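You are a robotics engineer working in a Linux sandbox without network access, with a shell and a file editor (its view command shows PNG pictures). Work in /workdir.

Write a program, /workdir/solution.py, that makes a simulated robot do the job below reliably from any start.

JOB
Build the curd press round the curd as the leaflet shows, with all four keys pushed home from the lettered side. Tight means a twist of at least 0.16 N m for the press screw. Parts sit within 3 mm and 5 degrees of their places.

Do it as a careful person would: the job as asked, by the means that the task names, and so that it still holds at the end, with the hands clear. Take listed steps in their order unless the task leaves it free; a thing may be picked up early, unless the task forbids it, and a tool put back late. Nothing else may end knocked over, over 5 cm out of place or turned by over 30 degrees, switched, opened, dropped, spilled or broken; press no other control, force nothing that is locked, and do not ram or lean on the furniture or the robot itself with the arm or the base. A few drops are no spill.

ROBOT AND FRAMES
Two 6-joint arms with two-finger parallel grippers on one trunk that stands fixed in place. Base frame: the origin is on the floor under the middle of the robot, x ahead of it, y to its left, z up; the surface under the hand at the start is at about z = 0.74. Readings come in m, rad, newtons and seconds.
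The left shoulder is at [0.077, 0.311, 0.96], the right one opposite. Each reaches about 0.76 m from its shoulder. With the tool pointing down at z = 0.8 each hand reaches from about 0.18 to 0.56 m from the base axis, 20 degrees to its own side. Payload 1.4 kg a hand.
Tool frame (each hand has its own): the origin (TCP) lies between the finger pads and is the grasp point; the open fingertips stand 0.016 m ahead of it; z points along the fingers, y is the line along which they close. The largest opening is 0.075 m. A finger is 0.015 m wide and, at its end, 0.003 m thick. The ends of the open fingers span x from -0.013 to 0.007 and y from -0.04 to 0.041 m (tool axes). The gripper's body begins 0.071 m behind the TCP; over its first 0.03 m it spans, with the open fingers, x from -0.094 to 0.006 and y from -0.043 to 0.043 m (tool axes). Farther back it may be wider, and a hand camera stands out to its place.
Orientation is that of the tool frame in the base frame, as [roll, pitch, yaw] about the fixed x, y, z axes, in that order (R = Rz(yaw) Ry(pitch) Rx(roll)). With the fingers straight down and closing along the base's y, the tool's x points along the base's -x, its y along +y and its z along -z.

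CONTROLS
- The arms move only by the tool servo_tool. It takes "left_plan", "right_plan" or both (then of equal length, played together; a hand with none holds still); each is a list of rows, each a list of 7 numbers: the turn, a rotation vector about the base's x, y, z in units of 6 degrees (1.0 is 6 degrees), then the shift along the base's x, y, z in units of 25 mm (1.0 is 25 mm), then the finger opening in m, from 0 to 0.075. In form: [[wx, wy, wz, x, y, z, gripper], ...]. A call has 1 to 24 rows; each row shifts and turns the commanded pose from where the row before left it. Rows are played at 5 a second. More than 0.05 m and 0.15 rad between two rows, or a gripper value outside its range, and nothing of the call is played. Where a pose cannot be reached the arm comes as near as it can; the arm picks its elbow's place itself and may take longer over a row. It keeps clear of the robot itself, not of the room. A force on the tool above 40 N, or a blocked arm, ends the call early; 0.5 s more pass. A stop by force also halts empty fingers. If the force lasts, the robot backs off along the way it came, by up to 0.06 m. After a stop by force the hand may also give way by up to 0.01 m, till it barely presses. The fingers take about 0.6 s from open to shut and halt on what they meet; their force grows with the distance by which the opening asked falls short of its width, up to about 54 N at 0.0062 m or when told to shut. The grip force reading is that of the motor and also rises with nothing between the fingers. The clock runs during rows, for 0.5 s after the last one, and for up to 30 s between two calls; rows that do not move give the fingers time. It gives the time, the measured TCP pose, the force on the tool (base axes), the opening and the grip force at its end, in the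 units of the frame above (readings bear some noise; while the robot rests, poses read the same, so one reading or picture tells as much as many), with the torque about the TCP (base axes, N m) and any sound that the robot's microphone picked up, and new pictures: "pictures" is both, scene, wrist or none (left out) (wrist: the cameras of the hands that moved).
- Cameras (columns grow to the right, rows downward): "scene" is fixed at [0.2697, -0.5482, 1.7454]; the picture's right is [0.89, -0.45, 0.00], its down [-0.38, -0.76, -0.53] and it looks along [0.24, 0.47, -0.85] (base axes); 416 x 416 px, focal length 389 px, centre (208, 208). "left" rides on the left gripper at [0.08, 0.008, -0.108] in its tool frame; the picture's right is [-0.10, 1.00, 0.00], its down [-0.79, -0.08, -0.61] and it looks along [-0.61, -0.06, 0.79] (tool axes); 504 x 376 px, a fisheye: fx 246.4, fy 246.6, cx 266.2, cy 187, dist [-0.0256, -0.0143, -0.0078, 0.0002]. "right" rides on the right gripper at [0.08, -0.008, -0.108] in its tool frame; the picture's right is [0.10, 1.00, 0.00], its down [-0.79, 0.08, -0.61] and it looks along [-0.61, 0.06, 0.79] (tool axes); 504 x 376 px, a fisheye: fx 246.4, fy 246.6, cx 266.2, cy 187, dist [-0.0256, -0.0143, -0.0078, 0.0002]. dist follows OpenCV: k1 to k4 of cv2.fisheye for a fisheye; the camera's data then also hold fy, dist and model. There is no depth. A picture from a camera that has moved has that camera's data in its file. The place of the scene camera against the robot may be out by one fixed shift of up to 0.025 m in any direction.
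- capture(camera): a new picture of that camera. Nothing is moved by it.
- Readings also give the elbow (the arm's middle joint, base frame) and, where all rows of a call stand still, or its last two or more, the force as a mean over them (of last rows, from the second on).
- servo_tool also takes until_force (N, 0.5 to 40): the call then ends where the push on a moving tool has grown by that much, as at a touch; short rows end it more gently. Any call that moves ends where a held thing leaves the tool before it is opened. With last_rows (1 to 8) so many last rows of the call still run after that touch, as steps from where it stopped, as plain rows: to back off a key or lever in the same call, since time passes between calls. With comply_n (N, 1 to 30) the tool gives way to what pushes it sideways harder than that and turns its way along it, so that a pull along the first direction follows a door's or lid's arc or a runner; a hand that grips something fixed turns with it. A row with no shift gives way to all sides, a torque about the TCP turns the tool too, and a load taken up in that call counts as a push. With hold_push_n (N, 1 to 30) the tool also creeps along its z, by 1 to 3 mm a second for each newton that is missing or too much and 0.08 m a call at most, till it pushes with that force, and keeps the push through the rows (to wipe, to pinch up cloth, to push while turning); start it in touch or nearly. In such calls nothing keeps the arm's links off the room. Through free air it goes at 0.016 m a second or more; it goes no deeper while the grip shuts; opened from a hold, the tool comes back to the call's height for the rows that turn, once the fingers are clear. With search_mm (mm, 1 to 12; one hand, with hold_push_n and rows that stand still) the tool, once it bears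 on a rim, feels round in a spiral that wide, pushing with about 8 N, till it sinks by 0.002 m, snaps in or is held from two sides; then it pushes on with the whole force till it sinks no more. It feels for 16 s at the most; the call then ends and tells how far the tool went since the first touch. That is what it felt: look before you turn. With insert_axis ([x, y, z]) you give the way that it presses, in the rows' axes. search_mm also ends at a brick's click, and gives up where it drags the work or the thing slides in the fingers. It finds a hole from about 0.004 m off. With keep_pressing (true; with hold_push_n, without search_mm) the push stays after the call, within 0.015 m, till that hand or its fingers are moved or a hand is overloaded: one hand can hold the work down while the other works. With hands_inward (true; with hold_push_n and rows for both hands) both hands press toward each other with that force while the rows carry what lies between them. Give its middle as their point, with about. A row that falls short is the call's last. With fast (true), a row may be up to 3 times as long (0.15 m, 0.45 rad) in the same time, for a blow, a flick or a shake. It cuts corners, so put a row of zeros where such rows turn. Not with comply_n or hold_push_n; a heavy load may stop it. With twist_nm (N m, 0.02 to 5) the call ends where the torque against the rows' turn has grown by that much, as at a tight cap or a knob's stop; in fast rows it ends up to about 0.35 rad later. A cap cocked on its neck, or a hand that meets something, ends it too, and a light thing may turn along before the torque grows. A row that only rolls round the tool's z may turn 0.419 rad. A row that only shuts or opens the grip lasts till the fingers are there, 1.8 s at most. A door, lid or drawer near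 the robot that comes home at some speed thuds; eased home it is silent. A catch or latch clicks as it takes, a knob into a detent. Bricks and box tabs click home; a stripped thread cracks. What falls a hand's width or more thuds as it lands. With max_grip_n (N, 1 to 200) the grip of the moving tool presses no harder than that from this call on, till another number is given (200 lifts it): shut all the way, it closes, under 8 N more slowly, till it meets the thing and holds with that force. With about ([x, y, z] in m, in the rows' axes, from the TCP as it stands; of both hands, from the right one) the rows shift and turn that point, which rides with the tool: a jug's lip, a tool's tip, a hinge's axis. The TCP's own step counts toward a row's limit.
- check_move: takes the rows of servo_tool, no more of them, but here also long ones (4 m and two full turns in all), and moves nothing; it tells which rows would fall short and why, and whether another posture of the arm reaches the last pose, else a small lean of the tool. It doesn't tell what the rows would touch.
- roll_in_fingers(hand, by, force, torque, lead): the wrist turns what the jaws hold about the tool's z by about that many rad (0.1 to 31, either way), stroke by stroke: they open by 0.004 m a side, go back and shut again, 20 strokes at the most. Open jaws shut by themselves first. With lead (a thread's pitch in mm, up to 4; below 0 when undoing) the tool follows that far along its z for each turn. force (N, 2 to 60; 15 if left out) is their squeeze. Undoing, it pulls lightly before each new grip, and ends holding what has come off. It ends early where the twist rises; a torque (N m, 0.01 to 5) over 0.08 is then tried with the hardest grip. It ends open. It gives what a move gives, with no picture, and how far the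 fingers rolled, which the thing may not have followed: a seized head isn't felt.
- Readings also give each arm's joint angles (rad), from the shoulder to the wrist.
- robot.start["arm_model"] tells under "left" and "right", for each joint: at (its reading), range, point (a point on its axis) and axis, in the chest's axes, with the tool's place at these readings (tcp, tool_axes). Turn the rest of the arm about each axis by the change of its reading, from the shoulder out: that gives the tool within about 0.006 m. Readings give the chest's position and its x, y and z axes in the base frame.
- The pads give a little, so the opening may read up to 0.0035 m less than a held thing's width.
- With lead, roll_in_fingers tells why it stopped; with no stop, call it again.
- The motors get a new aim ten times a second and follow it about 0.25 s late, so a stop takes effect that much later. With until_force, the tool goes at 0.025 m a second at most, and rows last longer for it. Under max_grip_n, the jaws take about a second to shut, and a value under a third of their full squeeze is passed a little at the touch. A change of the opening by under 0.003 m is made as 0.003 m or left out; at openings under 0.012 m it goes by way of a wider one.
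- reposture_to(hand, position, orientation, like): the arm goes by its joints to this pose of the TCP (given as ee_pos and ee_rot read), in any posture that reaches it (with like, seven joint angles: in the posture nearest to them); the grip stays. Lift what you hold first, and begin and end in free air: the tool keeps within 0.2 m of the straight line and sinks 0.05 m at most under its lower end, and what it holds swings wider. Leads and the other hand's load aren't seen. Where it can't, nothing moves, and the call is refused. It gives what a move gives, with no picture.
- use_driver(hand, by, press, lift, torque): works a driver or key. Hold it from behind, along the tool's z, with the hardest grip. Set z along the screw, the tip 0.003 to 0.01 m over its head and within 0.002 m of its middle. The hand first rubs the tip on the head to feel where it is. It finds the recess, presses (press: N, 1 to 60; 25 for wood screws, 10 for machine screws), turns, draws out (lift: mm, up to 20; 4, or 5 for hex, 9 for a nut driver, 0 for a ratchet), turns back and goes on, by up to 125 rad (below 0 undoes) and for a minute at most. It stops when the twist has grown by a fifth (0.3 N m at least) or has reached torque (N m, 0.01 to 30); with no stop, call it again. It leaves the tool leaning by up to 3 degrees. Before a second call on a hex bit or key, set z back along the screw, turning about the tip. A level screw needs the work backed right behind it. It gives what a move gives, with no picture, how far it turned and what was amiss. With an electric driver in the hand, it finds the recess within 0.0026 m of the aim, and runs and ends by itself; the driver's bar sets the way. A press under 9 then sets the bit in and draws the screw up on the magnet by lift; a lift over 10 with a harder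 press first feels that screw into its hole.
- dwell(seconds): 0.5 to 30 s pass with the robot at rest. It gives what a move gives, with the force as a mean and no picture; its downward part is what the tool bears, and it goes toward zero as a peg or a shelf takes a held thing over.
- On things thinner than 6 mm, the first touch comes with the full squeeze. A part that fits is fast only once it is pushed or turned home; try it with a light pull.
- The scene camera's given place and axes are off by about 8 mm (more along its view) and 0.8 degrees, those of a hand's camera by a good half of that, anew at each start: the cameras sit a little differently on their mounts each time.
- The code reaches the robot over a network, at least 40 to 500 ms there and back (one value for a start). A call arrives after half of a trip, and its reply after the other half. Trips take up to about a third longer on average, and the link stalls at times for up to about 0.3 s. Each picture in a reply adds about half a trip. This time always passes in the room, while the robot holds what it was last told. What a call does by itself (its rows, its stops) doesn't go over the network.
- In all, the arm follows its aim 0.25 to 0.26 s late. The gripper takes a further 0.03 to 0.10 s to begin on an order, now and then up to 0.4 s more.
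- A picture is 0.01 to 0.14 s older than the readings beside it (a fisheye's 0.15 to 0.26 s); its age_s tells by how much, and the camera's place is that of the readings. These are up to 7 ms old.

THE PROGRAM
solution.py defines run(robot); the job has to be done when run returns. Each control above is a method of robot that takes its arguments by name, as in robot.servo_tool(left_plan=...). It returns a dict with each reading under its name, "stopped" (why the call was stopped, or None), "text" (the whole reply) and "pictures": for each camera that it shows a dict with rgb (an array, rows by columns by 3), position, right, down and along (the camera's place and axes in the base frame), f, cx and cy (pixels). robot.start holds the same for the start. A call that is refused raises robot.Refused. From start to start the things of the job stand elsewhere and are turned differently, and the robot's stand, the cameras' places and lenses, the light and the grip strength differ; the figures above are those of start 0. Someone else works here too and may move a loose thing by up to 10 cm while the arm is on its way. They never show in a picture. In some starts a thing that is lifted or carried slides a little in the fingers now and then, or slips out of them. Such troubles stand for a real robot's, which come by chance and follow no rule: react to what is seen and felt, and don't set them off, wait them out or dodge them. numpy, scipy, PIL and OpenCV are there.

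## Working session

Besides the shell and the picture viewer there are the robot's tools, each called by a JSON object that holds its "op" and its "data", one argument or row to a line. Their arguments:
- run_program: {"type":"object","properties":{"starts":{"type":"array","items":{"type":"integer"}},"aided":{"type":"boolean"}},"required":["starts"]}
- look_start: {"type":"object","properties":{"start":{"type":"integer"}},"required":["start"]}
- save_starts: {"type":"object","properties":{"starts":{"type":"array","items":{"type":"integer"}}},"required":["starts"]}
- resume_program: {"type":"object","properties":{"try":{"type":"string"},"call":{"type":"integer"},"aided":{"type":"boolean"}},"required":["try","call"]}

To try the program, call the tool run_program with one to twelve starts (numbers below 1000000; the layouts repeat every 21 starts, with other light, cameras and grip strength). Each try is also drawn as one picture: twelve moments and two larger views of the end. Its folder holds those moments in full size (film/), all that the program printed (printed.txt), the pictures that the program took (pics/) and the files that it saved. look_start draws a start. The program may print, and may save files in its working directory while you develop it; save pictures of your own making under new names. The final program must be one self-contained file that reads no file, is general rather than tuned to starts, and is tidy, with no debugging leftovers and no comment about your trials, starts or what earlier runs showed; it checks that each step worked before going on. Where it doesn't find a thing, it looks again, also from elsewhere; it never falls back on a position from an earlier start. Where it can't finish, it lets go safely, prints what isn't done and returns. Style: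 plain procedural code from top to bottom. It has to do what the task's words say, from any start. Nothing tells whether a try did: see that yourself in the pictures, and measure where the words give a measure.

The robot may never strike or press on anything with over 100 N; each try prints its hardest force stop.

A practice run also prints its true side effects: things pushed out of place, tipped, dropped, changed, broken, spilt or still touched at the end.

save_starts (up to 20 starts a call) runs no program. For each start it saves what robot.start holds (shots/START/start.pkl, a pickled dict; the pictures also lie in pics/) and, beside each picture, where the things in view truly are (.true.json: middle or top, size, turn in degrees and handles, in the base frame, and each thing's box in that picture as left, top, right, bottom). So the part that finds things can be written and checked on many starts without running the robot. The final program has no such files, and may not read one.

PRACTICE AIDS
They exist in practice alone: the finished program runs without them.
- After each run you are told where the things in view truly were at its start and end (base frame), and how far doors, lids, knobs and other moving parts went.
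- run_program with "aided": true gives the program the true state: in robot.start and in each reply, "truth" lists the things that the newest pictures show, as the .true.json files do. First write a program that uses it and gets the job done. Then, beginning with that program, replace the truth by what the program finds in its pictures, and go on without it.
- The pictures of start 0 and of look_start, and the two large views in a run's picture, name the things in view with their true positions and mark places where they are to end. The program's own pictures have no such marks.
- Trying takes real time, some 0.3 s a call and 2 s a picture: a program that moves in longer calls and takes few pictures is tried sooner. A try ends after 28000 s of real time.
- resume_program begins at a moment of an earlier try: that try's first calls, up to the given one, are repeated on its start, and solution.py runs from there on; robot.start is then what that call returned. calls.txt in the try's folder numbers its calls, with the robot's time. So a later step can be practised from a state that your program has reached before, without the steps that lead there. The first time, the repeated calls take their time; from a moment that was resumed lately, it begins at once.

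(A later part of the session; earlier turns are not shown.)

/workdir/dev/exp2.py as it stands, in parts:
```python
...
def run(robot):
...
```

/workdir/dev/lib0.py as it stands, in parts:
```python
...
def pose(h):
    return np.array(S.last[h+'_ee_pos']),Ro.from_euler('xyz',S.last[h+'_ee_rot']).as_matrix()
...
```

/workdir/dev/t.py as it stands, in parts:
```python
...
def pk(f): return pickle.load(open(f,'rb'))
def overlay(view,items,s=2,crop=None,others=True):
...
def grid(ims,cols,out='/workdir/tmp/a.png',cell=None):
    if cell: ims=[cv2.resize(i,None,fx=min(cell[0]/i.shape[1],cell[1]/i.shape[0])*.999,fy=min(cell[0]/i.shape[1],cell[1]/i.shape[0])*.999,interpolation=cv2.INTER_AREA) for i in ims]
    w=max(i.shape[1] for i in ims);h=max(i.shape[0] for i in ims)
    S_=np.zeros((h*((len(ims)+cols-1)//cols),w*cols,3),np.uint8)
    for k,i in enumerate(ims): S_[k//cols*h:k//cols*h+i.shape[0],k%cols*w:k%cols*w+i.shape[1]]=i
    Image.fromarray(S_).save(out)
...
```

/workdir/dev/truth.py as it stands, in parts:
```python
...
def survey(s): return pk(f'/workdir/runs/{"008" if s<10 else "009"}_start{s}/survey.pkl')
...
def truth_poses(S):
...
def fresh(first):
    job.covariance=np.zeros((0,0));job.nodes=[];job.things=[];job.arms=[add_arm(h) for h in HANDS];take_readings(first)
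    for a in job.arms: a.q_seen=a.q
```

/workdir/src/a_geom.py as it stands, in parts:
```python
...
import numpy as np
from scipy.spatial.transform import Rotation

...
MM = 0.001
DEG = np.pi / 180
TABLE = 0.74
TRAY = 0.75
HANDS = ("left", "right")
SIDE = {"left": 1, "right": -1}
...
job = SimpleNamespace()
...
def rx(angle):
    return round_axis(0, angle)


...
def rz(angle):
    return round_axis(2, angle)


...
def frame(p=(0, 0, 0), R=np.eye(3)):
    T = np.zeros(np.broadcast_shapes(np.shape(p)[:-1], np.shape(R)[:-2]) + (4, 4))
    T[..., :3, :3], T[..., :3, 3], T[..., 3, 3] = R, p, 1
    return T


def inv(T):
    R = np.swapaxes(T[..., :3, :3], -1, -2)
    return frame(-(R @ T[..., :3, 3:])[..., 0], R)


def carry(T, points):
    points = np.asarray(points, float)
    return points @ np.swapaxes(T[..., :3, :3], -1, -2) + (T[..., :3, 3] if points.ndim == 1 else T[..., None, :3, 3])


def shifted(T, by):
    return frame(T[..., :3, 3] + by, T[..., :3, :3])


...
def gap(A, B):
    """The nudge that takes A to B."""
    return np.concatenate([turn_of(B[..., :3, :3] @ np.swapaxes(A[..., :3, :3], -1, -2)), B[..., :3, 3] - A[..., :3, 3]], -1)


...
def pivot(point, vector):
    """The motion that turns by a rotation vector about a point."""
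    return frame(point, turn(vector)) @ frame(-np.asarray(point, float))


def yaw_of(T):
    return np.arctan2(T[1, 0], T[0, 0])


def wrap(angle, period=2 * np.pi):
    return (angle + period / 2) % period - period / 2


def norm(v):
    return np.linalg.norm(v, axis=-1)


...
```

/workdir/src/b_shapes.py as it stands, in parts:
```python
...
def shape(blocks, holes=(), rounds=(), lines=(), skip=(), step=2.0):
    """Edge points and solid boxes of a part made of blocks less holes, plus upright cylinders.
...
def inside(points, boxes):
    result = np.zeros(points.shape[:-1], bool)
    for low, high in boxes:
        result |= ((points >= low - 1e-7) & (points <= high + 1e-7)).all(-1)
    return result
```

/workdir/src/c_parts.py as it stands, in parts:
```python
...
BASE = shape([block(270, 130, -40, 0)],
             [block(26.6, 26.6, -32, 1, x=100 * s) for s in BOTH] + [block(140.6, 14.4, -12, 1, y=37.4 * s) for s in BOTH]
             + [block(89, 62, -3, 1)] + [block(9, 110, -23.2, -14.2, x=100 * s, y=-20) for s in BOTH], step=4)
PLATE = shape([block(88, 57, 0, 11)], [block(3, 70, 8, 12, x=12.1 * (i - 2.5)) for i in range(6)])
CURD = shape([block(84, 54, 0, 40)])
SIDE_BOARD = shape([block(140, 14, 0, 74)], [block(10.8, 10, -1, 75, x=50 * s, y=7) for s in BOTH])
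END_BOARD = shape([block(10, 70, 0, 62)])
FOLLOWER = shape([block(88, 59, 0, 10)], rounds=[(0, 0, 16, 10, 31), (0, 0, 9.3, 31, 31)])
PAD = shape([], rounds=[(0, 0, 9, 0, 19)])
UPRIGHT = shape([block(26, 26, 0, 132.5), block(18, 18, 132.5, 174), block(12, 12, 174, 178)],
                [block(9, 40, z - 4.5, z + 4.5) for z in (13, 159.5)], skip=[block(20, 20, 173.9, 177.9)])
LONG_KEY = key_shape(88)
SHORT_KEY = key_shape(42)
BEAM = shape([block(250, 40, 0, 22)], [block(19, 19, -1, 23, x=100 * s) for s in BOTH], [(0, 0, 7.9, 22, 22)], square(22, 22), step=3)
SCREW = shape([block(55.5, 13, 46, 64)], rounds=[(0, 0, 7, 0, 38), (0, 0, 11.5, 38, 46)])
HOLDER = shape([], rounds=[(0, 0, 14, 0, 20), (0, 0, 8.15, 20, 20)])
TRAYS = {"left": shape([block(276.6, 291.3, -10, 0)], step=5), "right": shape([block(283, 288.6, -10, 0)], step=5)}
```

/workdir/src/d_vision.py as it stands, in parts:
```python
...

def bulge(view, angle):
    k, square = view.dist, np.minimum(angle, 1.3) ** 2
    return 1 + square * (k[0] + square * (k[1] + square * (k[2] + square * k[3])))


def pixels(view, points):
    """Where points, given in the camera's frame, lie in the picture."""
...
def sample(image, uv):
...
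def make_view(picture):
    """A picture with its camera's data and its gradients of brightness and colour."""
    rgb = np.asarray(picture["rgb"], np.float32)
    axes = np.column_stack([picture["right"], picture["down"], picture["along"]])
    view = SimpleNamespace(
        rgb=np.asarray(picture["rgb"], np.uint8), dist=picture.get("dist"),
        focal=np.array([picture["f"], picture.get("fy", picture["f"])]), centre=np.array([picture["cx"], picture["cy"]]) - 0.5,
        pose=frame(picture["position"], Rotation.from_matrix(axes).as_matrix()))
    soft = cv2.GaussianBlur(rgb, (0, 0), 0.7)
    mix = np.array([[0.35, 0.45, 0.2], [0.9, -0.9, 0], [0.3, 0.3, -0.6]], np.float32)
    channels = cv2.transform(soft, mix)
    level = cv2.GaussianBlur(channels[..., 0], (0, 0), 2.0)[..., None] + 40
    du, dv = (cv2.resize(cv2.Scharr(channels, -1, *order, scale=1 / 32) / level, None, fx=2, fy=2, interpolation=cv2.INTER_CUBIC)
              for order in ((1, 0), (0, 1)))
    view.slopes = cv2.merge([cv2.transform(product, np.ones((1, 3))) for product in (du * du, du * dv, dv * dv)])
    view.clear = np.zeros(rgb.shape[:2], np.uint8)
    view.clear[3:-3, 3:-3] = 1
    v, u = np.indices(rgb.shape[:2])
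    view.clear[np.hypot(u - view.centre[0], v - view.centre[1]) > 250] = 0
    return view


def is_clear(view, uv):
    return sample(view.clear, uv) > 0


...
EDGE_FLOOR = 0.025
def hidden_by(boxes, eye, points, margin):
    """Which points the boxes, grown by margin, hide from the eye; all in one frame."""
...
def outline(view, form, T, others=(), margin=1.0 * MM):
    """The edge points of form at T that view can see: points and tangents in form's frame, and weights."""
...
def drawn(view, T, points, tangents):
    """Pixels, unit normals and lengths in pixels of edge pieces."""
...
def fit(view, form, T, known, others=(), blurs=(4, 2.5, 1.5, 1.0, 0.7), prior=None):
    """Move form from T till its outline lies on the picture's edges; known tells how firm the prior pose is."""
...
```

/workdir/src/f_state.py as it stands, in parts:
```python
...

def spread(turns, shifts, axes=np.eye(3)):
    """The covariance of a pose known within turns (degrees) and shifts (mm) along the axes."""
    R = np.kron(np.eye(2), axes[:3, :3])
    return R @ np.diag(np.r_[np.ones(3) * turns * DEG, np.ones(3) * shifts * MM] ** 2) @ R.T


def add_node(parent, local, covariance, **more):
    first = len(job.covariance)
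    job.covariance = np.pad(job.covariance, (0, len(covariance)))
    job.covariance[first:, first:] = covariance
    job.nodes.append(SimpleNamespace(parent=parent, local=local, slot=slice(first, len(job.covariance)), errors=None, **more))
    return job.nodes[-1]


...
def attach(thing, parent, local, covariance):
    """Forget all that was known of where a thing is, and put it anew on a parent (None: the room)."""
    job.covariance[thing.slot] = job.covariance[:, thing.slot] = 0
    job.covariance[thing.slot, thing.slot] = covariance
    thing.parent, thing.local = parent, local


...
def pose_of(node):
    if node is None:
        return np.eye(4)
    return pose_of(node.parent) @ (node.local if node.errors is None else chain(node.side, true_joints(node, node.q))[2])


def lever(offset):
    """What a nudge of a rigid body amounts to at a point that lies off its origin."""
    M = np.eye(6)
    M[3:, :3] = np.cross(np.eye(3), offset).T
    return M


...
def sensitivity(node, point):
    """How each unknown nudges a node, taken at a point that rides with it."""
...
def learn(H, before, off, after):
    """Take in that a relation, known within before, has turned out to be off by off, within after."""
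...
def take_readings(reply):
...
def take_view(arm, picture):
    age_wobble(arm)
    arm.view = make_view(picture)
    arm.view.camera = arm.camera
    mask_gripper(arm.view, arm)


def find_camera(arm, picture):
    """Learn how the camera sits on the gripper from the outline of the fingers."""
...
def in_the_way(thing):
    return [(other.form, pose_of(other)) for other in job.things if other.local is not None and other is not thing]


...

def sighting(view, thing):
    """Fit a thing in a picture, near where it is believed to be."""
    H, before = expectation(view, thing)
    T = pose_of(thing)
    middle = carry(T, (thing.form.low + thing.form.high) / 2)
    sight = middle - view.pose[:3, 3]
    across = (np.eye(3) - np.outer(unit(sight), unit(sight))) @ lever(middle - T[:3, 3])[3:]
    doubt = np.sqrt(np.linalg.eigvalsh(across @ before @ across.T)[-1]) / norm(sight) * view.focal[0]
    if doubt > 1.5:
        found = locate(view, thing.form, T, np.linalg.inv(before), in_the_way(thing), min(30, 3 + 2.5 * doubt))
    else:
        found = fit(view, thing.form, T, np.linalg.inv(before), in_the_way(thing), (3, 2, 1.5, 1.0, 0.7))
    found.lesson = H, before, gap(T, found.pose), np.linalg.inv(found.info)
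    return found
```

View /workdir/tmp/a.png

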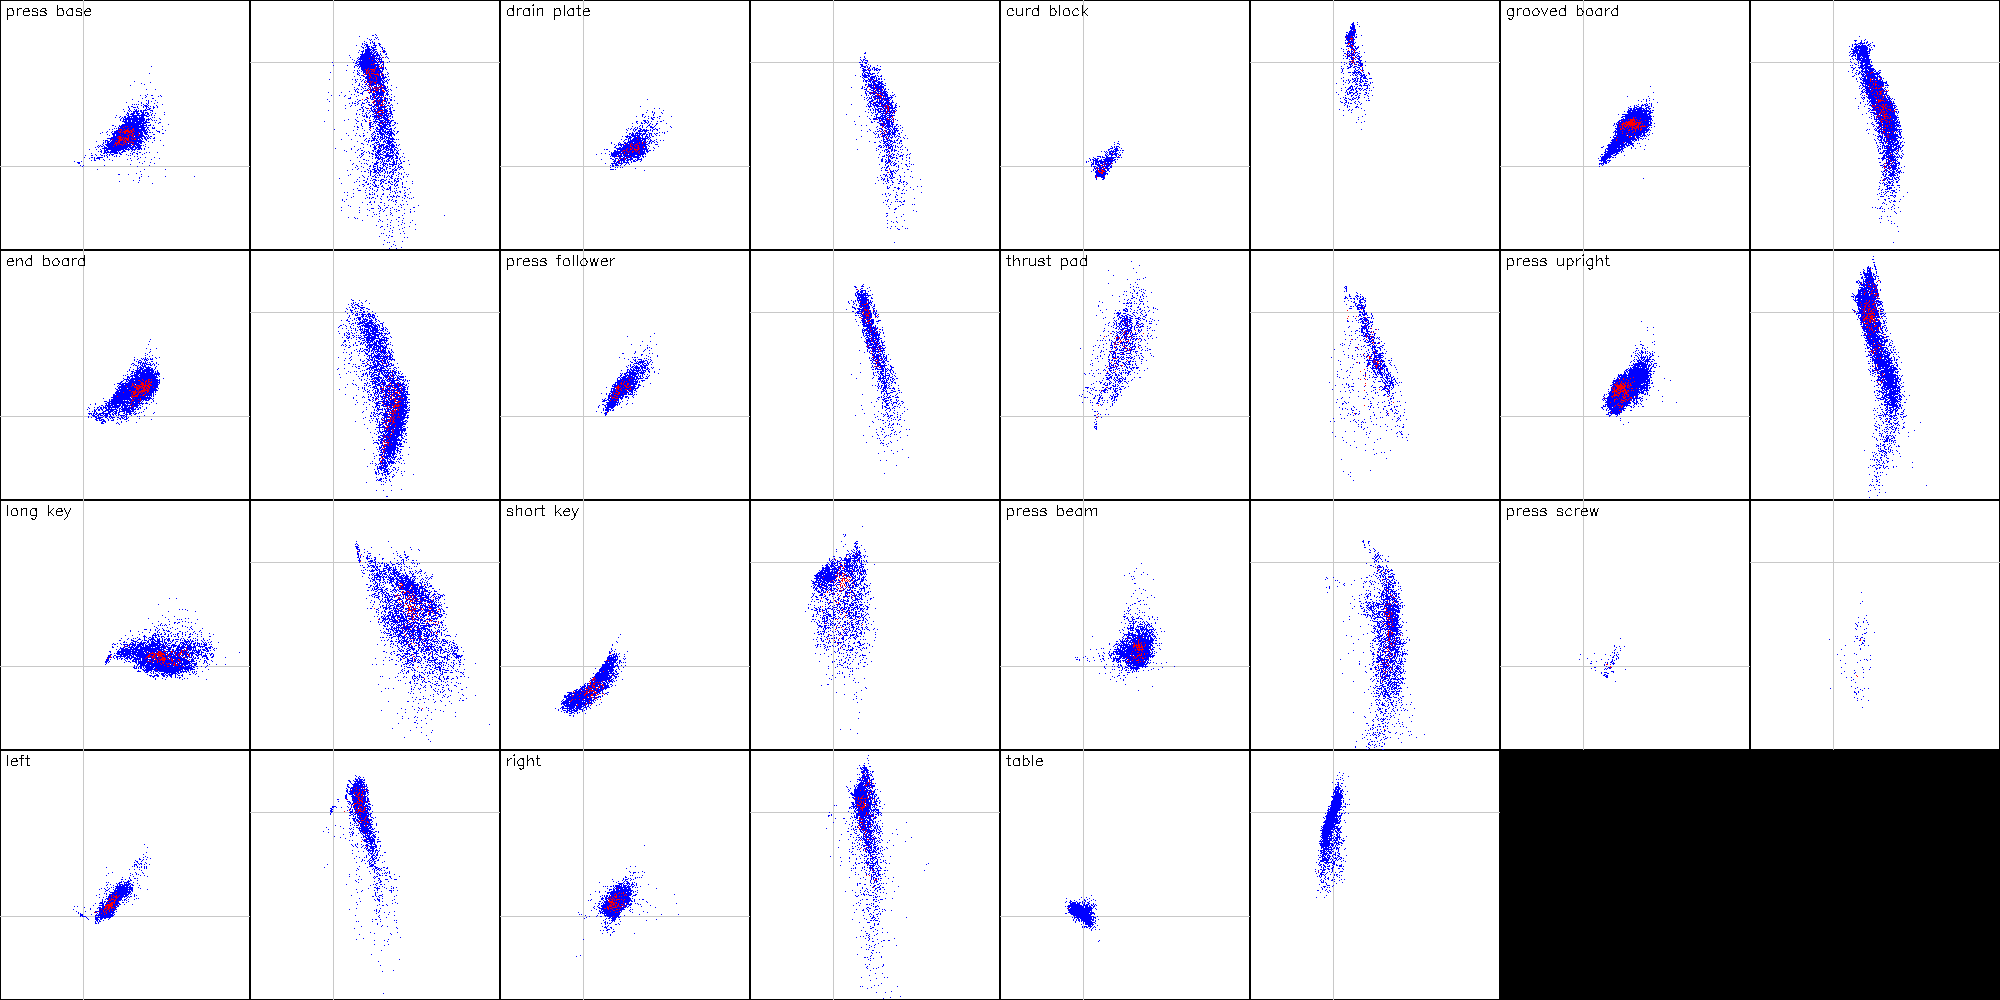

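```bash
cd /workdir && cat > dev/colours.py <<'E'
exec(open('/workdir/dev/truth.py').read())
O=pk('tmp/colours.pkl')
def feat(rgb):
    l=np.log(rgb.astype(float)+12);return np.stack([l[...,0]-l[...,1],l[...,1]-l[...,2],l.mean(-1)],-1)
G=[]
for s in range(20):
    S=survey(s)
    for k in range(1,8):
        for h in HANDS:
            f=feat(S[k]['pictures'][h]['rgb'][:200:3,::3]).reshape(-1,3);G.append(f[(f[:,0]<-.08)&(f[:,1]>0.02)&(f[:,2]>3.8)][::100])
C={'pale':['left','right'],'oak':['press base','grooved board','press follower','press upright'],'walnut':['drain plate','end board','press beam'],'white':['curd block'],'red':['long key'],'blue':['short key'],'brass':['thrust pad'],'black':['press screw'],'green':[]}
for c,ns in C.items():
    if c=='green':F=np.vstack(G)
    else:
        L=[feat(o['rgb'][o['P'][:,2]>.046] if c=='black' else o['rgb']) for o in O if o['name'] in ns and len(o['rgb'])>5 and o['score']>.6]
        F=np.vstack([l[np.random.randint(len(l),size=30)] for l in L])
    if c=='blue':F=F[F[:,1]<0.05]
    if c=='red':F=F[F[:,0]>0.5]
    if c=='brass':F=F[F[:,1]>0.7]
    if c=='pale':F=F[F[:,2]>4.4]
    for _ in range(3):
        d=F-F.mean(0);F=F[np.einsum('ij,jk,ik->i',d,np.linalg.inv(np.cov(F.T)),d)<11]
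    m=F.mean(0);d=F-m;sl=d[:,:2].T@d[:,2]/(d[:,2]@d[:,2]);r=d[:,:2]-np.outer(d[:,2],sl)
    print(f'    "{c}": ({tuple(float(round(x,2)) for x in m)}, {tuple(float(round(x,2)) for x in np.r_[r.std(0),d[:,2].std()])}, {tuple(float(round(x,2)) for x in sl)}),')
E
python3 dev/colours.py
```

```text
    "pale": ((0.15, 0.32, 5.11), (0.03, 0.06, 0.23), (-0.22, -0.35)),
    "oak": ((0.32, 0.56, 4.69), (0.06, 0.1, 0.42), (-0.26, -0.24)),
    "walnut": ((0.45, 0.45, 4.13), (0.11, 0.12, 0.49), (-0.14, -0.09)),
    "white": ((0.05, 0.12, 5.25), (0.03, 0.04, 0.26), (-0.1, -0.26)),
    "red": ((0.82, 0.29, 4.31), (0.16, 0.11, 0.39), (-0.22, -0.18)),
    "blue": ((-0.2, -0.16, 4.62), (0.14, 0.11, 0.34), (-0.06, 0.05)),
    "brass": ((0.33, 1.13, 4.52), (0.07, 0.22, 0.31), (-0.29, -0.42)),
    "black": ((0.16, 0.19, 4.03), (0.07, 0.1, 0.3), (0.06, -0.08)),
    "green": ((-0.21, 0.18, 5.02), (0.04, 0.04, 0.22), (0.22, -0.19)),
```

```bash
cd /workdir && cat >> src/c_parts.py <<'E'

FLAT = np.eye(3)
ON_SIDE = rx(90 * DEG)


def kind(name, form, colour, rests):
    """rests: the ways a part may lie, each as its orientation, the height of its outline in mm and its period in degrees."""
    return SimpleNamespace(name=name, form=form, colour=colour, rests=rests)


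KINDS = {k.name: k for k in (
    kind("left tray", TRAYS["left"], "pale", [(FLAT, 5, 180)]),
    kind("right tray", TRAYS["right"], "pale", [(FLAT, 5, 180)]),
    kind("base", BASE, "oak", [(FLAT, 40, 180)]),
    kind("beam", BEAM, "walnut", [(FLAT, 22, 180)]),
    kind("long key", LONG_KEY, "red", [(FLAT, 13, 360)]),
    kind("short key", SHORT_KEY, "blue", [(FLAT, 14, 360)]),
    kind("curd", CURD, "white", [(FLAT, 40, 180)]),
    kind("plate", PLATE, "walnut", [(FLAT, 11, 180)]),
    kind("side board", SIDE_BOARD, "oak", [(FLAT, 74, 180)]),
    kind("end board", END_BOARD, "walnut", [(FLAT, 62, 180)]),
    kind("upright", UPRIGHT, "oak", [(ON_SIDE @ rz(90 * DEG), 25, 360)]),
    kind("follower", FOLLOWER, "oak", [(FLAT, 10, 180)]),
    kind("holder", HOLDER, "oak", [(FLAT, 20, 1)]),
    kind("screw", SCREW, "black", [(ON_SIDE, 15, 360), (FLAT, 62, 180)]),
    kind("pad", PAD, "brass", [(FLAT, 18, 1), (ON_SIDE, 10, 180)]))}
E
sed -i 's/^from scipy.spatial.transform import Rotation/from scipy.optimize import linprog\nfrom scipy.spatial.transform import Rotation/' src/a_geom.py
cat > src/g_find.py <<'E'


# ---------------------------------------------------------------- finding things

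# Each colour in log(red / green), log(green / blue) and log brightness: its mean, its scatter, and how the first two go with the third.
COLOURS = {
    "pale": ((0.15, 0.32, 5.11), (0.045, 0.07, 0.28), (-0.22, -0.35)),
    "oak": ((0.32, 0.56, 4.69), (0.065, 0.11, 0.45), (-0.26, -0.24)),
    "walnut": ((0.45, 0.45, 4.13), (0.11, 0.12, 0.5), (-0.14, -0.09)),
    "white": ((0.05, 0.12, 5.25), (0.04, 0.05, 0.26), (-0.1, -0.26)),
    "red": ((0.82, 0.29, 4.31), (0.16, 0.11, 0.4), (-0.22, -0.18)),
    "blue": ((-0.2, -0.16, 4.62), (0.14, 0.11, 0.4), (-0.06, 0.05)),
    "brass": ((0.3, 1.1, 4.52), (0.09, 0.22, 0.4), (-0.29, -0.42)),
    "black": ((0.09, 0.13, 3.9), (0.07, 0.09, 0.45), (0.0, -0.05)),
    "green": ((-0.21, 0.18, 5.02), (0.07, 0.06, 0.4), (0.15, -0.15))}
PASSES_FOR = {"pale": {"oak": 0.4, "white": 0.8}, "oak": {"pale": 0.5, "walnut": 0.4}, "walnut": {"oak": 0.25, "red": 0.2}, "white": {"pale": 0.1}}


def likeness(rgb, colour):
    """How much pixels look like a colour, from 0 to 1."""
    logs = np.log(np.asarray(rgb, np.float32) + 12)
    a, b, bright = logs[..., 0] - logs[..., 1], logs[..., 1] - logs[..., 2], logs.mean(-1)
    odds = {}
    for name, (mean, scatter, slope) in COLOURS.items():
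        c = bright - mean[2]
        square = ((a - mean[0] - slope[0] * c) / scatter[0]) ** 2 + ((b - mean[1] - slope[1] * c) / scatter[1]) ** 2 + (c / scatter[2]) ** 2
        odds[name] = (1 + square / 12) ** -7.5 / float(np.prod(scatter)) ** 0.5
    return sum(odds[name] * share for name, share in {colour: 1.0, **PASSES_FOR.get(colour, {})}.items()) / sum(odds.values())


def colour_match(view, thing, T):
    """How well the colour of a thing shows on its visible faces."""
    skin = thing.form.skin[::max(1, len(thing.form.skin) // 400)]
    skin = skin[skin[:, 2] > 46 * MM] if thing.form is SCREW else skin
    for form, place in [(thing.form, T)] + in_the_way(thing):
        skin = skin[~hidden_by(form.boxes, carry(inv(place), view.pose[:3, 3]), carry(inv(place) @ T, skin), 0)]
    uv = pixels(view, carry(inv(view.pose) @ T, skin))
    uv = uv[is_clear(view, uv)]
    return float(likeness(sample(view.rgb, uv), thing.kind.colour).mean()) if len(uv) else 0.0


def edge_turns(image, floor):
    """The direction of a picture's edges as the cosine and sine of twice their angle, shorter where they are faint."""
    du, dv = (cv2.Scharr(image, -1, *order, scale=1 / 32).reshape(*image.shape[:2], -1) for order in ((1, 0), (0, 1)))
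    doubled = np.stack([(du * du - dv * dv).sum(-1), (2 * du * dv).sum(-1)], -1)
    return doubled / (norm(doubled)[..., None] + floor ** 2)


def corners_of(boxes):
    return np.array([list(itertools.product(*box.T)) for box in boxes])


def stencil(form, R, cell):
    """A shape seen from above, round its middle: the directions of its outline, and its area."""
    half = int(norm(form.high - form.low) / 2 / cell) + 3
    area = np.zeros((8 * half + 4, 8 * half + 4), np.uint8)
    for corners in (corners_of(form.boxes) - middle_of(form)) @ R.T:
        cv2.fillConvexPoly(area, cv2.convexHull(np.round(corners[:, :2] / cell * 4 + 4 * half + 1.5).astype(np.int32)), 255)
    area = cv2.resize(area, None, fx=0.25, fy=0.25, interpolation=cv2.INTER_AREA).astype(np.float32) / 255
    edges = edge_turns(area, 0.2)
    return np.dstack([edges / norm(edges).sum(), 0.5 * area / area.sum()])


def middle_of(form):
    return (form.low + form.high) / 2


def guesses(view, kind, R, level, period, region, count):
    """The places within region where a top view of the picture looks most like a kind of part lying as R."""
    size = norm(kind.form.high - kind.form.low)
    cell = float(np.clip(size / 70, 1.5 * MM, 5 * MM))
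    xs, ys = (np.arange(a - size / 2 - 3 * cell, b + size / 2 + 3 * cell, cell) for a, b in zip(*region))
    plane = np.stack(np.broadcast_arrays(xs[None], ys[:, None], (TABLE + TRAY) / 2 + level * MM), -1)
    uv = pixels(view, carry(inv(view.pose), plane))
    clear = is_clear(view, uv).astype(np.float32)
    rgb = sample(cv2.GaussianBlur(view.rgb, (0, 0), max(0.5, 0.3 * cell / MM)), uv).astype(np.float32)
    channels = cv2.transform(rgb, MIX)
    edges = edge_turns(channels / (cv2.GaussianBlur(channels[..., 0], (0, 0), 2.0)[..., None] + 40), 1.5 * EDGE_FLOOR)
    edges = cv2.GaussianBlur(edges * cv2.erode(clear, np.ones((3, 3)))[..., None], (0, 0), 1.5 if "tray" in kind.name else 0.8)
    image = np.dstack([edges, clear * likeness(rgb, kind.colour) + 0.4 * (1 - clear)]).astype(np.float32)
    found = []
    for yaw in np.arange(0, period, np.clip(4 * cell / size / DEG, 3, 10)) * DEG:
        pattern = stencil(kind.form, rz(yaw) @ R, cell).astype(np.float32)
        merit = cv2.matchTemplate(image, pattern, cv2.TM_CCORR)
        peaks = np.argwhere(merit >= cv2.dilate(merit, np.ones((7, 7))))
        for i, j in peaks[np.argsort(-merit[tuple(peaks.T)])[:count]]:
            found.append((merit[i, j], plane[i + len(pattern) // 2, j + len(pattern) // 2], yaw))
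    chosen = []
    for merit, point, yaw in sorted(found, key=lambda f: -f[0]):
        if len(chosen) < count and all(norm(point - p) > 4 * cell or abs(wrap(yaw - a, period * DEG)) > 20 * DEG for _, p, a in chosen):
            chosen.append((merit, point, yaw))
    poses = []
    for merit, point, yaw in chosen:
        sight = point - view.pose[:3, 3]
        point = point + sight / sight[2] * (ground(point[None])[0] - (TABLE + TRAY) / 2) * (size < 0.28)
        poses.append((merit, frame(point, rz(yaw) @ R) @ frame(-middle_of(kind.form))))
    return poses


def ground(points):
    """The height of the table or tray under points."""
    height = np.full(len(points), TABLE)
    for tray in job.trays:
        if tray.local is not None:
            height[(np.abs(carry(inv(tray.local), points))[:, :2] <= tray.form.high[:2]).all(1)] = TRAY
    return height


def settled(thing, T):
    """The pose in which a thing comes to rest from T, and how closely that is known."""
    form = thing.form
    if thing in job.trays or form is BASE:
        return frame([*T[:2, 3], TABLE + 45 * MM if form is BASE else TRAY], rz(yaw_of(T))), (0.2, 0.5)
    body = np.vstack([form.points, form.skin])
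    centre = -8 * MM * Y if "key" in thing.name else 44 * MM * Z if form is SCREW else middle_of(form)
    for _ in range(3):
        points = carry(T, body)
        need = ground(points) - points[:, 2]
        arms = (points - carry(T, centre))[need > need.max() - 20 * MM]
        need = need[need > need.max() - 20 * MM]
        some = slice(None, None, max(1, len(need) // 250))
        tilt_x, tilt_y, rise = linprog([0, 0, 1], -np.column_stack([arms[:, 1], -arms[:, 0], np.ones(len(arms))])[some], -need[some],
                                       bounds=[(-0.12, 0.12)] * 2 + [(None, None)]).x
        T = shifted(pivot(carry(T, centre), [tilt_x, tilt_y, 0]) @ T, rise * Z)
        if np.hypot(tilt_x, tilt_y) < 0.01:
            break
    heights = ground(np.vstack([carry(T, body) + 3 * MM * way for way in (X, -X, Y, -Y)]))
    return T, (5, 2.5) if np.ptp(heights) > 0 or form is SCREW else (1.5, 0.7) if "key" in thing.name else (0.4, 0.5)


def lay(thing, T, yaw_doubt=4, place_doubt=5):
    """Believe that a thing lies at rest about at T."""
    T, (tilt_doubt, height_doubt) = settled(thing, T)
    M = lever(T[:3, 3] - carry(T, middle_of(thing.form)))
    attach(thing, None, T, M @ spread([tilt_doubt, tilt_doubt, yaw_doubt], [place_doubt, place_doubt, height_doubt]) @ M.T)


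def overlaps(thing, T):
    """Whether a thing at T would share its room with another part."""
    points = carry(T, thing.form.skin[::max(1, len(thing.form.skin) // 200)])
    return any(inside(carry(inv(pose_of(other)), points), other.form.boxes).mean() > 0.12
               for other in job.things if other.local is not None and other is not thing and other not in job.trays)


def evidence(view, thing, found):
    """How well a fit bears out that the thing is there, from 0 to 1, and how much that counts."""
    whole = SimpleNamespace(**{**vars(view), "clear": np.ones_like(view.clear)})
    points, tangents, weights = outline(whole, thing.form, found.pose)
    if found.length < 25:
        return 0.0, 0.0
    share = found.length / max(found.length, weights @ drawn(view, found.pose, points, tangents)[2])
    sharpness = min(1.0, 0.3 / norm(found.pose[:3, 3] - view.pose[:3, 3]))
    return found.score * min(1.0, 0.4 + colour_match(view, thing, found.pose)) - 0.003 * found.strain, (share * sharpness) ** 2


def find(thing, views, region, rests=None, count=6):
    """Search the views for a thing within region; if it is there, learn its pose."""
    options = []
    for view in views:
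        view.pose = pose_of(view.camera)
        for rest in rests or thing.kind.rests:
            options += [(merit, T, view) for merit, T in guesses(view, thing.kind, *rest, region, count)]
    best, tried = (0.0, None), []
    for _, T, view in sorted(options, key=lambda o: -o[0]):
        if len(tried) >= 2 * count or any(norm(gap(T, U)[3:]) < 4 * MM and norm(gap(T, U)[:3]) < 6 * DEG for U in tried):
            continue
        lay(thing, T)
        if overlaps(thing, thing.local):
            continue
        tried.append(T)
        found = sighting(view, thing, wide=thing in job.trays)
        marks = [evidence(view, thing, found)]
        if marks[0][0] < max(0.3, best[0] - 0.1):
            continue
        if thing not in job.trays:
            lay(thing, found.pose, 1.5, 1.5)
        marks += [evidence(other, thing, sighting(other, thing)) for other in views if other is not view]
        score, weight = np.array(marks).T
        mark = (score @ weight + 0.03) / (weight.sum() + 0.15)
        if mark > best[0] and not overlaps(thing, thing.local):
            best = mark, thing.local
    thing.local, thing.mark = None, best[0]
    if best[0] < 0.4:
        return False
    lay(thing, best[1])
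    for view in views:
        observe(view, thing, wide=thing in job.trays)
    return True


def observe(view, thing, wide=False):
    """Learn from a picture where a thing is, if it shows about where it is believed to be."""
    found = sighting(view, thing, wide)
    if found.score < 0.45 or found.length < 30 or found.strain > 40:
        return False
    learn(*found.lesson)
    return True


def keep_view(arm):
    """The arm's newest picture, with its camera's pose as an unknown of its own, so that it stays of use."""
    view, here = arm.view, pose_of(arm.camera)
    view.camera = add_node(None, here, np.zeros((6, 6)))
    copy = np.eye(len(job.covariance))
    copy[view.camera.slot] = sensitivity(arm.camera, here[:3, 3])
    job.covariance = copy @ job.covariance @ copy.T
    return view


def add_thing(name):
    job.things.append(add_node(None, None, np.zeros((6, 6)), name=name, kind=KINDS[name], form=KINDS[name].form))
    return job.things[-1]
E
python3 - <<'E'
s=open('/workdir/src/d_vision.py').read()
s=s.replace('''    mix = np.array([[0.35, 0.45, 0.2], [0.9, -0.9, 0], [0.3, 0.3, -0.6]], np.float32)
    channels = cv2.transform(soft, mix)''','''    channels = cv2.transform(soft, MIX)''')
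s=s.replace('''def bulge(view, angle):''','''MIX = np.array([[0.35, 0.45, 0.2], [0.9, -0.9, 0], [0.3, 0.3, -0.6]], np.float32)


def bulge(view, angle):''')
open('/workdir/src/d_vision.py','w').write(s)
s=open('/workdir/src/f_state.py').read()
s=s.replace('def sighting(view, thing):','def sighting(view, thing, wide=False):')
s=s.replace('''    if doubt > 1.5:
''','''    if wide:
        found = fit(view, thing.form, T, np.linalg.inv(before), in_the_way(thing), (8, 6, 5, 4, 3, 2, 1.5, 1.0, 0.7))
    elif doubt > 1.5:
''')
s=s.replace("    job.nodes.append(SimpleNamespace(parent","    job.nodes.append(Node(parent")
s=s.replace('''def spread(''','''class Node(SimpleNamespace):
    """A pose in the tree; it equals only itself."""
    __eq__, __hash__ = object.__eq__, object.__hash__


def spread(''',1)
open('/workdir/src/f_state.py','w').write(s)
E
cat > dev/det.py <<'E'
exec(open('/workdir/dev/truth.py').read())
NAME={'press base':'base','drain plate':'plate','curd block':'curd','grooved board':'side board','end board':'end board','press follower':'follower','thrust pad':'pad','press upright':'upright','long key':'long key','short key':'short key','press beam':'beam','press screw':'screw','left':'left tray','right':'right tray'}
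def detect_all(s,log=True):
    S=survey(s);fresh(S[0]);t0=time.time()
    job.trays=[add_thing(h+' tray') for h in HANDS];V={h:[] for h in HANDS}
    for k in range(1,8):
        take_readings(S[k])
        for a,tray in zip(job.arms,job.trays):
            if k not in {'left':(1,3,5),'right':(1,2,6)}[a.name]: continue
            if k==1: find_camera(a,S[k]['pictures'][a.name])
            take_view(a,S[k]['pictures'][a.name]);v=keep_view(a);V[a.name].append(v)
            if k==1:
                y=sorted([.15*a.side,.5*a.side]);find(tray,[v],((.3,y[0]),(.62,y[1])),count=4)
            else:
                for t in (job.trays if a.name=='left' else job.trays[::-1]):
                    if t.local is not None: observe(v,t)
    mid=[V['left'][1],V['right'][2],V['left'][0],V['right'][0]]
    find(add_thing('base'),mid,((.33,-.2),(.66,.2)),count=3)
    for h,names in (('left',['curd','plate','side board','side board','end board','end board','follower','pad']),('right',['beam','long key','long key','short key','short key','upright','upright','holder','screw'])):
        y=sorted([.03*SIDE[h],.6*SIDE[h]])
        for n in names: find(add_thing(n),V[h],((.24,y[0]),(.7,y[1])))
    TP=truth_poses(S);msg=[]
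    for t in job.things:
        c=[carry(T,middle_of(t.form)) for n,T,_ in TP if NAME[n]==t.name]
        e=min(norm(np.array(c)-carry(t.local,middle_of(t.form))))/MM if c and t.local is not None else -1
        msg.append(f"{t.name[:2]} {t.mark*100:.0f}"+('X' if t.local is None else '' if 0<=e<12 else '?' if e<0 else f'!{e:.0f}'))
    print(s,round(time.time()-t0),'|'.join(msg),flush=True)
    for h in HANDS:
        for v in V[h]: v.pose=pose_of(v.camera)
    return V
if __name__=='__main__':
    for s in map(int,sys.argv[1:]):
        V=detect_all(s)
        pickle.dump([(t.name,t.local) for t in job.things],open(f'tmp/layout{s}.pkl','wb'))
        grid([overlay(v,[(t.form,t.local) for t in job.things if t.local is not None],2)[:560] for h in HANDS for v in V[h]],2,out=f'tmp/det{s}.png')
E
python3 dev/det.py 0 2 4 6 & python3 dev/det.py 1 3 5 7; wait
```

```text
1 132 le 53!58|ri 62|ba 65!16|cu 52|pl 61|si 43|si 47!15|en 60|en 56|fo 50|pa 0X|be 73|lo 79|lo 73|sh 59|sh 57|up 72|up 60|ho 65?|sc 54?
0 133 le 52|ri 69|ba 61|cu 49!17|pl 42!19|si 39X|si 39X|en 53!12|en 51!16|fo 48!13|pa 61!13|be 77!13|lo 66|lo 64|sh 68|sh 63|up 62!13|up 0X|ho 55?|sc 52?
2 144 le 48|ri 54|ba 69|cu 63!21|pl 56!39|si 44!19|si 41!21|en 63!32|en 43!427|fo 56!13|pa 60!39|be 67|lo 76|lo 72|sh 61|sh 56|up 63|up 0X|ho 0X|sc 52?
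3 153 le 55!56|ri 57|ba 61|cu 39X|pl 44|si 33X|si 33X|en 60|en 57|fo 55|pa 59!14|be 73|lo 76|lo 69|sh 62|sh 59|up 65|up 61|ho 61?|sc 58?
4 129 le 53!83|ri 60|ba 75|cu 64|pl 68|si 43|si 39X|en 64!15|en 68!16|fo 56|pa 58|be 74|lo 72|lo 60|sh 64|sh 59|up 62|up 0X|ho 54?|sc 55?
5 133 le 58|ri 68|ba 62|cu 60|pl 50!14|si 35X|si 35X|en 57!21|en 59|fo 65|pa 58|be 65!14|lo 63|lo 64|sh 66!13|sh 62!12|up 56!14|up 0X|ho 77?|sc 62?
6 134 le 47!53|ri 57|ba 46!15|cu 59!18|pl 44!45|si 23X|si 23X|en 55!50|en 56!33|fo 50!16|pa 60!50|be 69|lo 73|lo 63|sh 59|sh 54|up 53!21|up 0X|ho 49?|sc 60
7 138 le 53|ri 60!48|ba 58|cu 51!20|pl 47!21|si 41!20|si 31X|en 47!17|en 38X|fo 54!13|pa 40!102|be 78|lo 66|lo 65|sh 65|sh 60|up 68|up 65|ho 44?|sc 58?
```

View /workdir/tmp/det1.png

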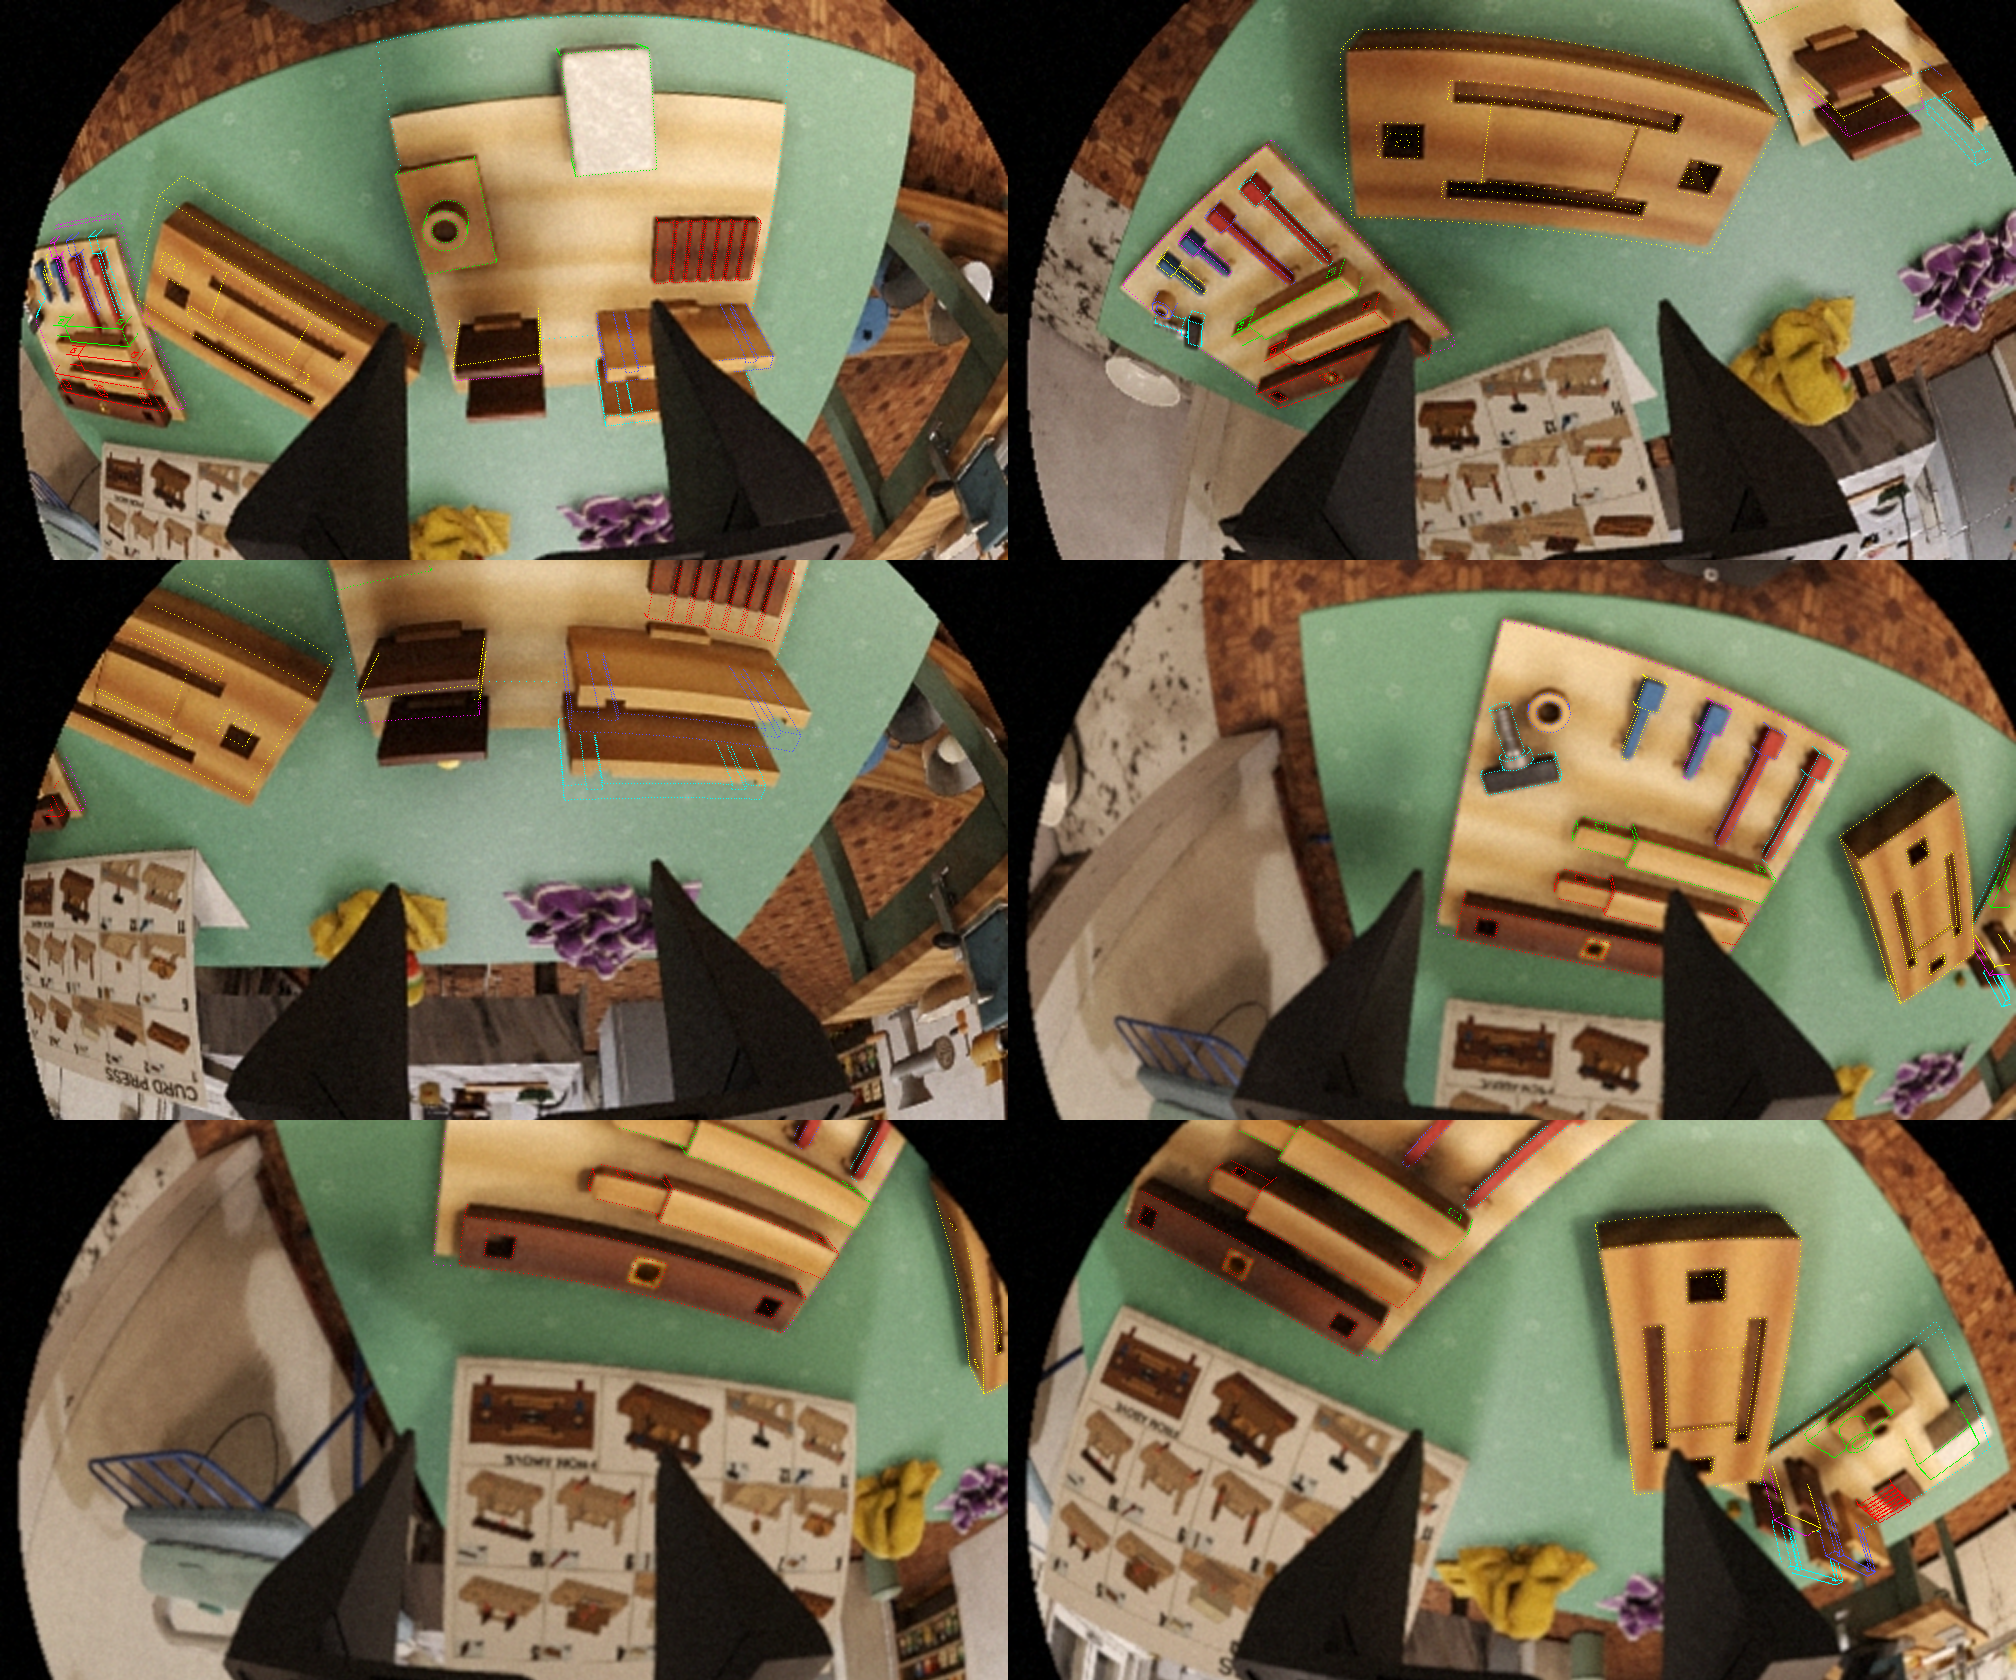

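```bash
cd /workdir && python3 -c "
import cProfile,pstats
__name__='x';exec(open('dev/det.py').read())
cProfile.run('detect_all(0)','tmp/prof')
pstats.Stats('tmp/prof').sort_stats('cumtime').print_stats(22)" | cut -c1-150 | tail -28
```

```text
   Ordered by: cumulative time
   List reduced from 446 to 22 due to restriction <22>

   ncalls  tottime  percall  cumtime  percall filename:lineno(function)
       63    2.952    0.047  151.575    2.406 /workdir/src/g_find.py:68(guesses)
     3856  124.728    0.032  124.728    0.032 {matchTemplate}
      341    0.038    0.000   39.938    0.117 /workdir/src/f_state.py:159(sighting)
      290    0.023    0.000   37.588    0.130 /workdir/src/d_vision.py:208(locate)
      845    3.307    0.004   36.495    0.043 /workdir/src/d_vision.py:162(fit)
     5455    2.424    0.000   17.270    0.003 /workdir/src/d_vision.py:90(outline)
     3856    7.386    0.002    7.386    0.002 {method 'argsort' of 'numpy.ndarray' objects}
        3    0.002    0.001    7.288    2.429 /workdir/src/g_find.py:156(find)
     3856    1.052    0.000    6.909    0.002 /workdir/src/g_find.py:53(stencil)
    47450    5.513    0.000    6.459    0.000 /workdir/src/d_vision.py:79(hidden_by)
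     4760    1.459    0.000    5.188    0.001 /workdir/src/d_vision.py:123(edge_peaks)
   218146    5.002    0.000    5.002    0.000 {method 'reduce' of 'numpy.ufunc' objects}
    32471    2.659    0.000    4.888    0.000 /workdir/src/d_vision.py:13(pixels)
      845    0.060    0.000    4.007    0.005 /workdir/src/d_vision.py:151(match)
       56    0.001    0.000    3.993    0.071 /workdir/src/g_find.py:191(observe)
     3975    0.586    0.000    3.963    0.001 /workdir/src/d_vision.py:136(jacobian)
   117441    3.047    0.000    3.684    0.000 /workdir/src/a_geom.py:77(carry)
    65028    1.113    0.000    3.583    0.000 /workdir/src/a_geom.py:72(inv)
     3919    0.786    0.000    3.344    0.001 /workdir/src/g_find.py:42(edge_turns)
```

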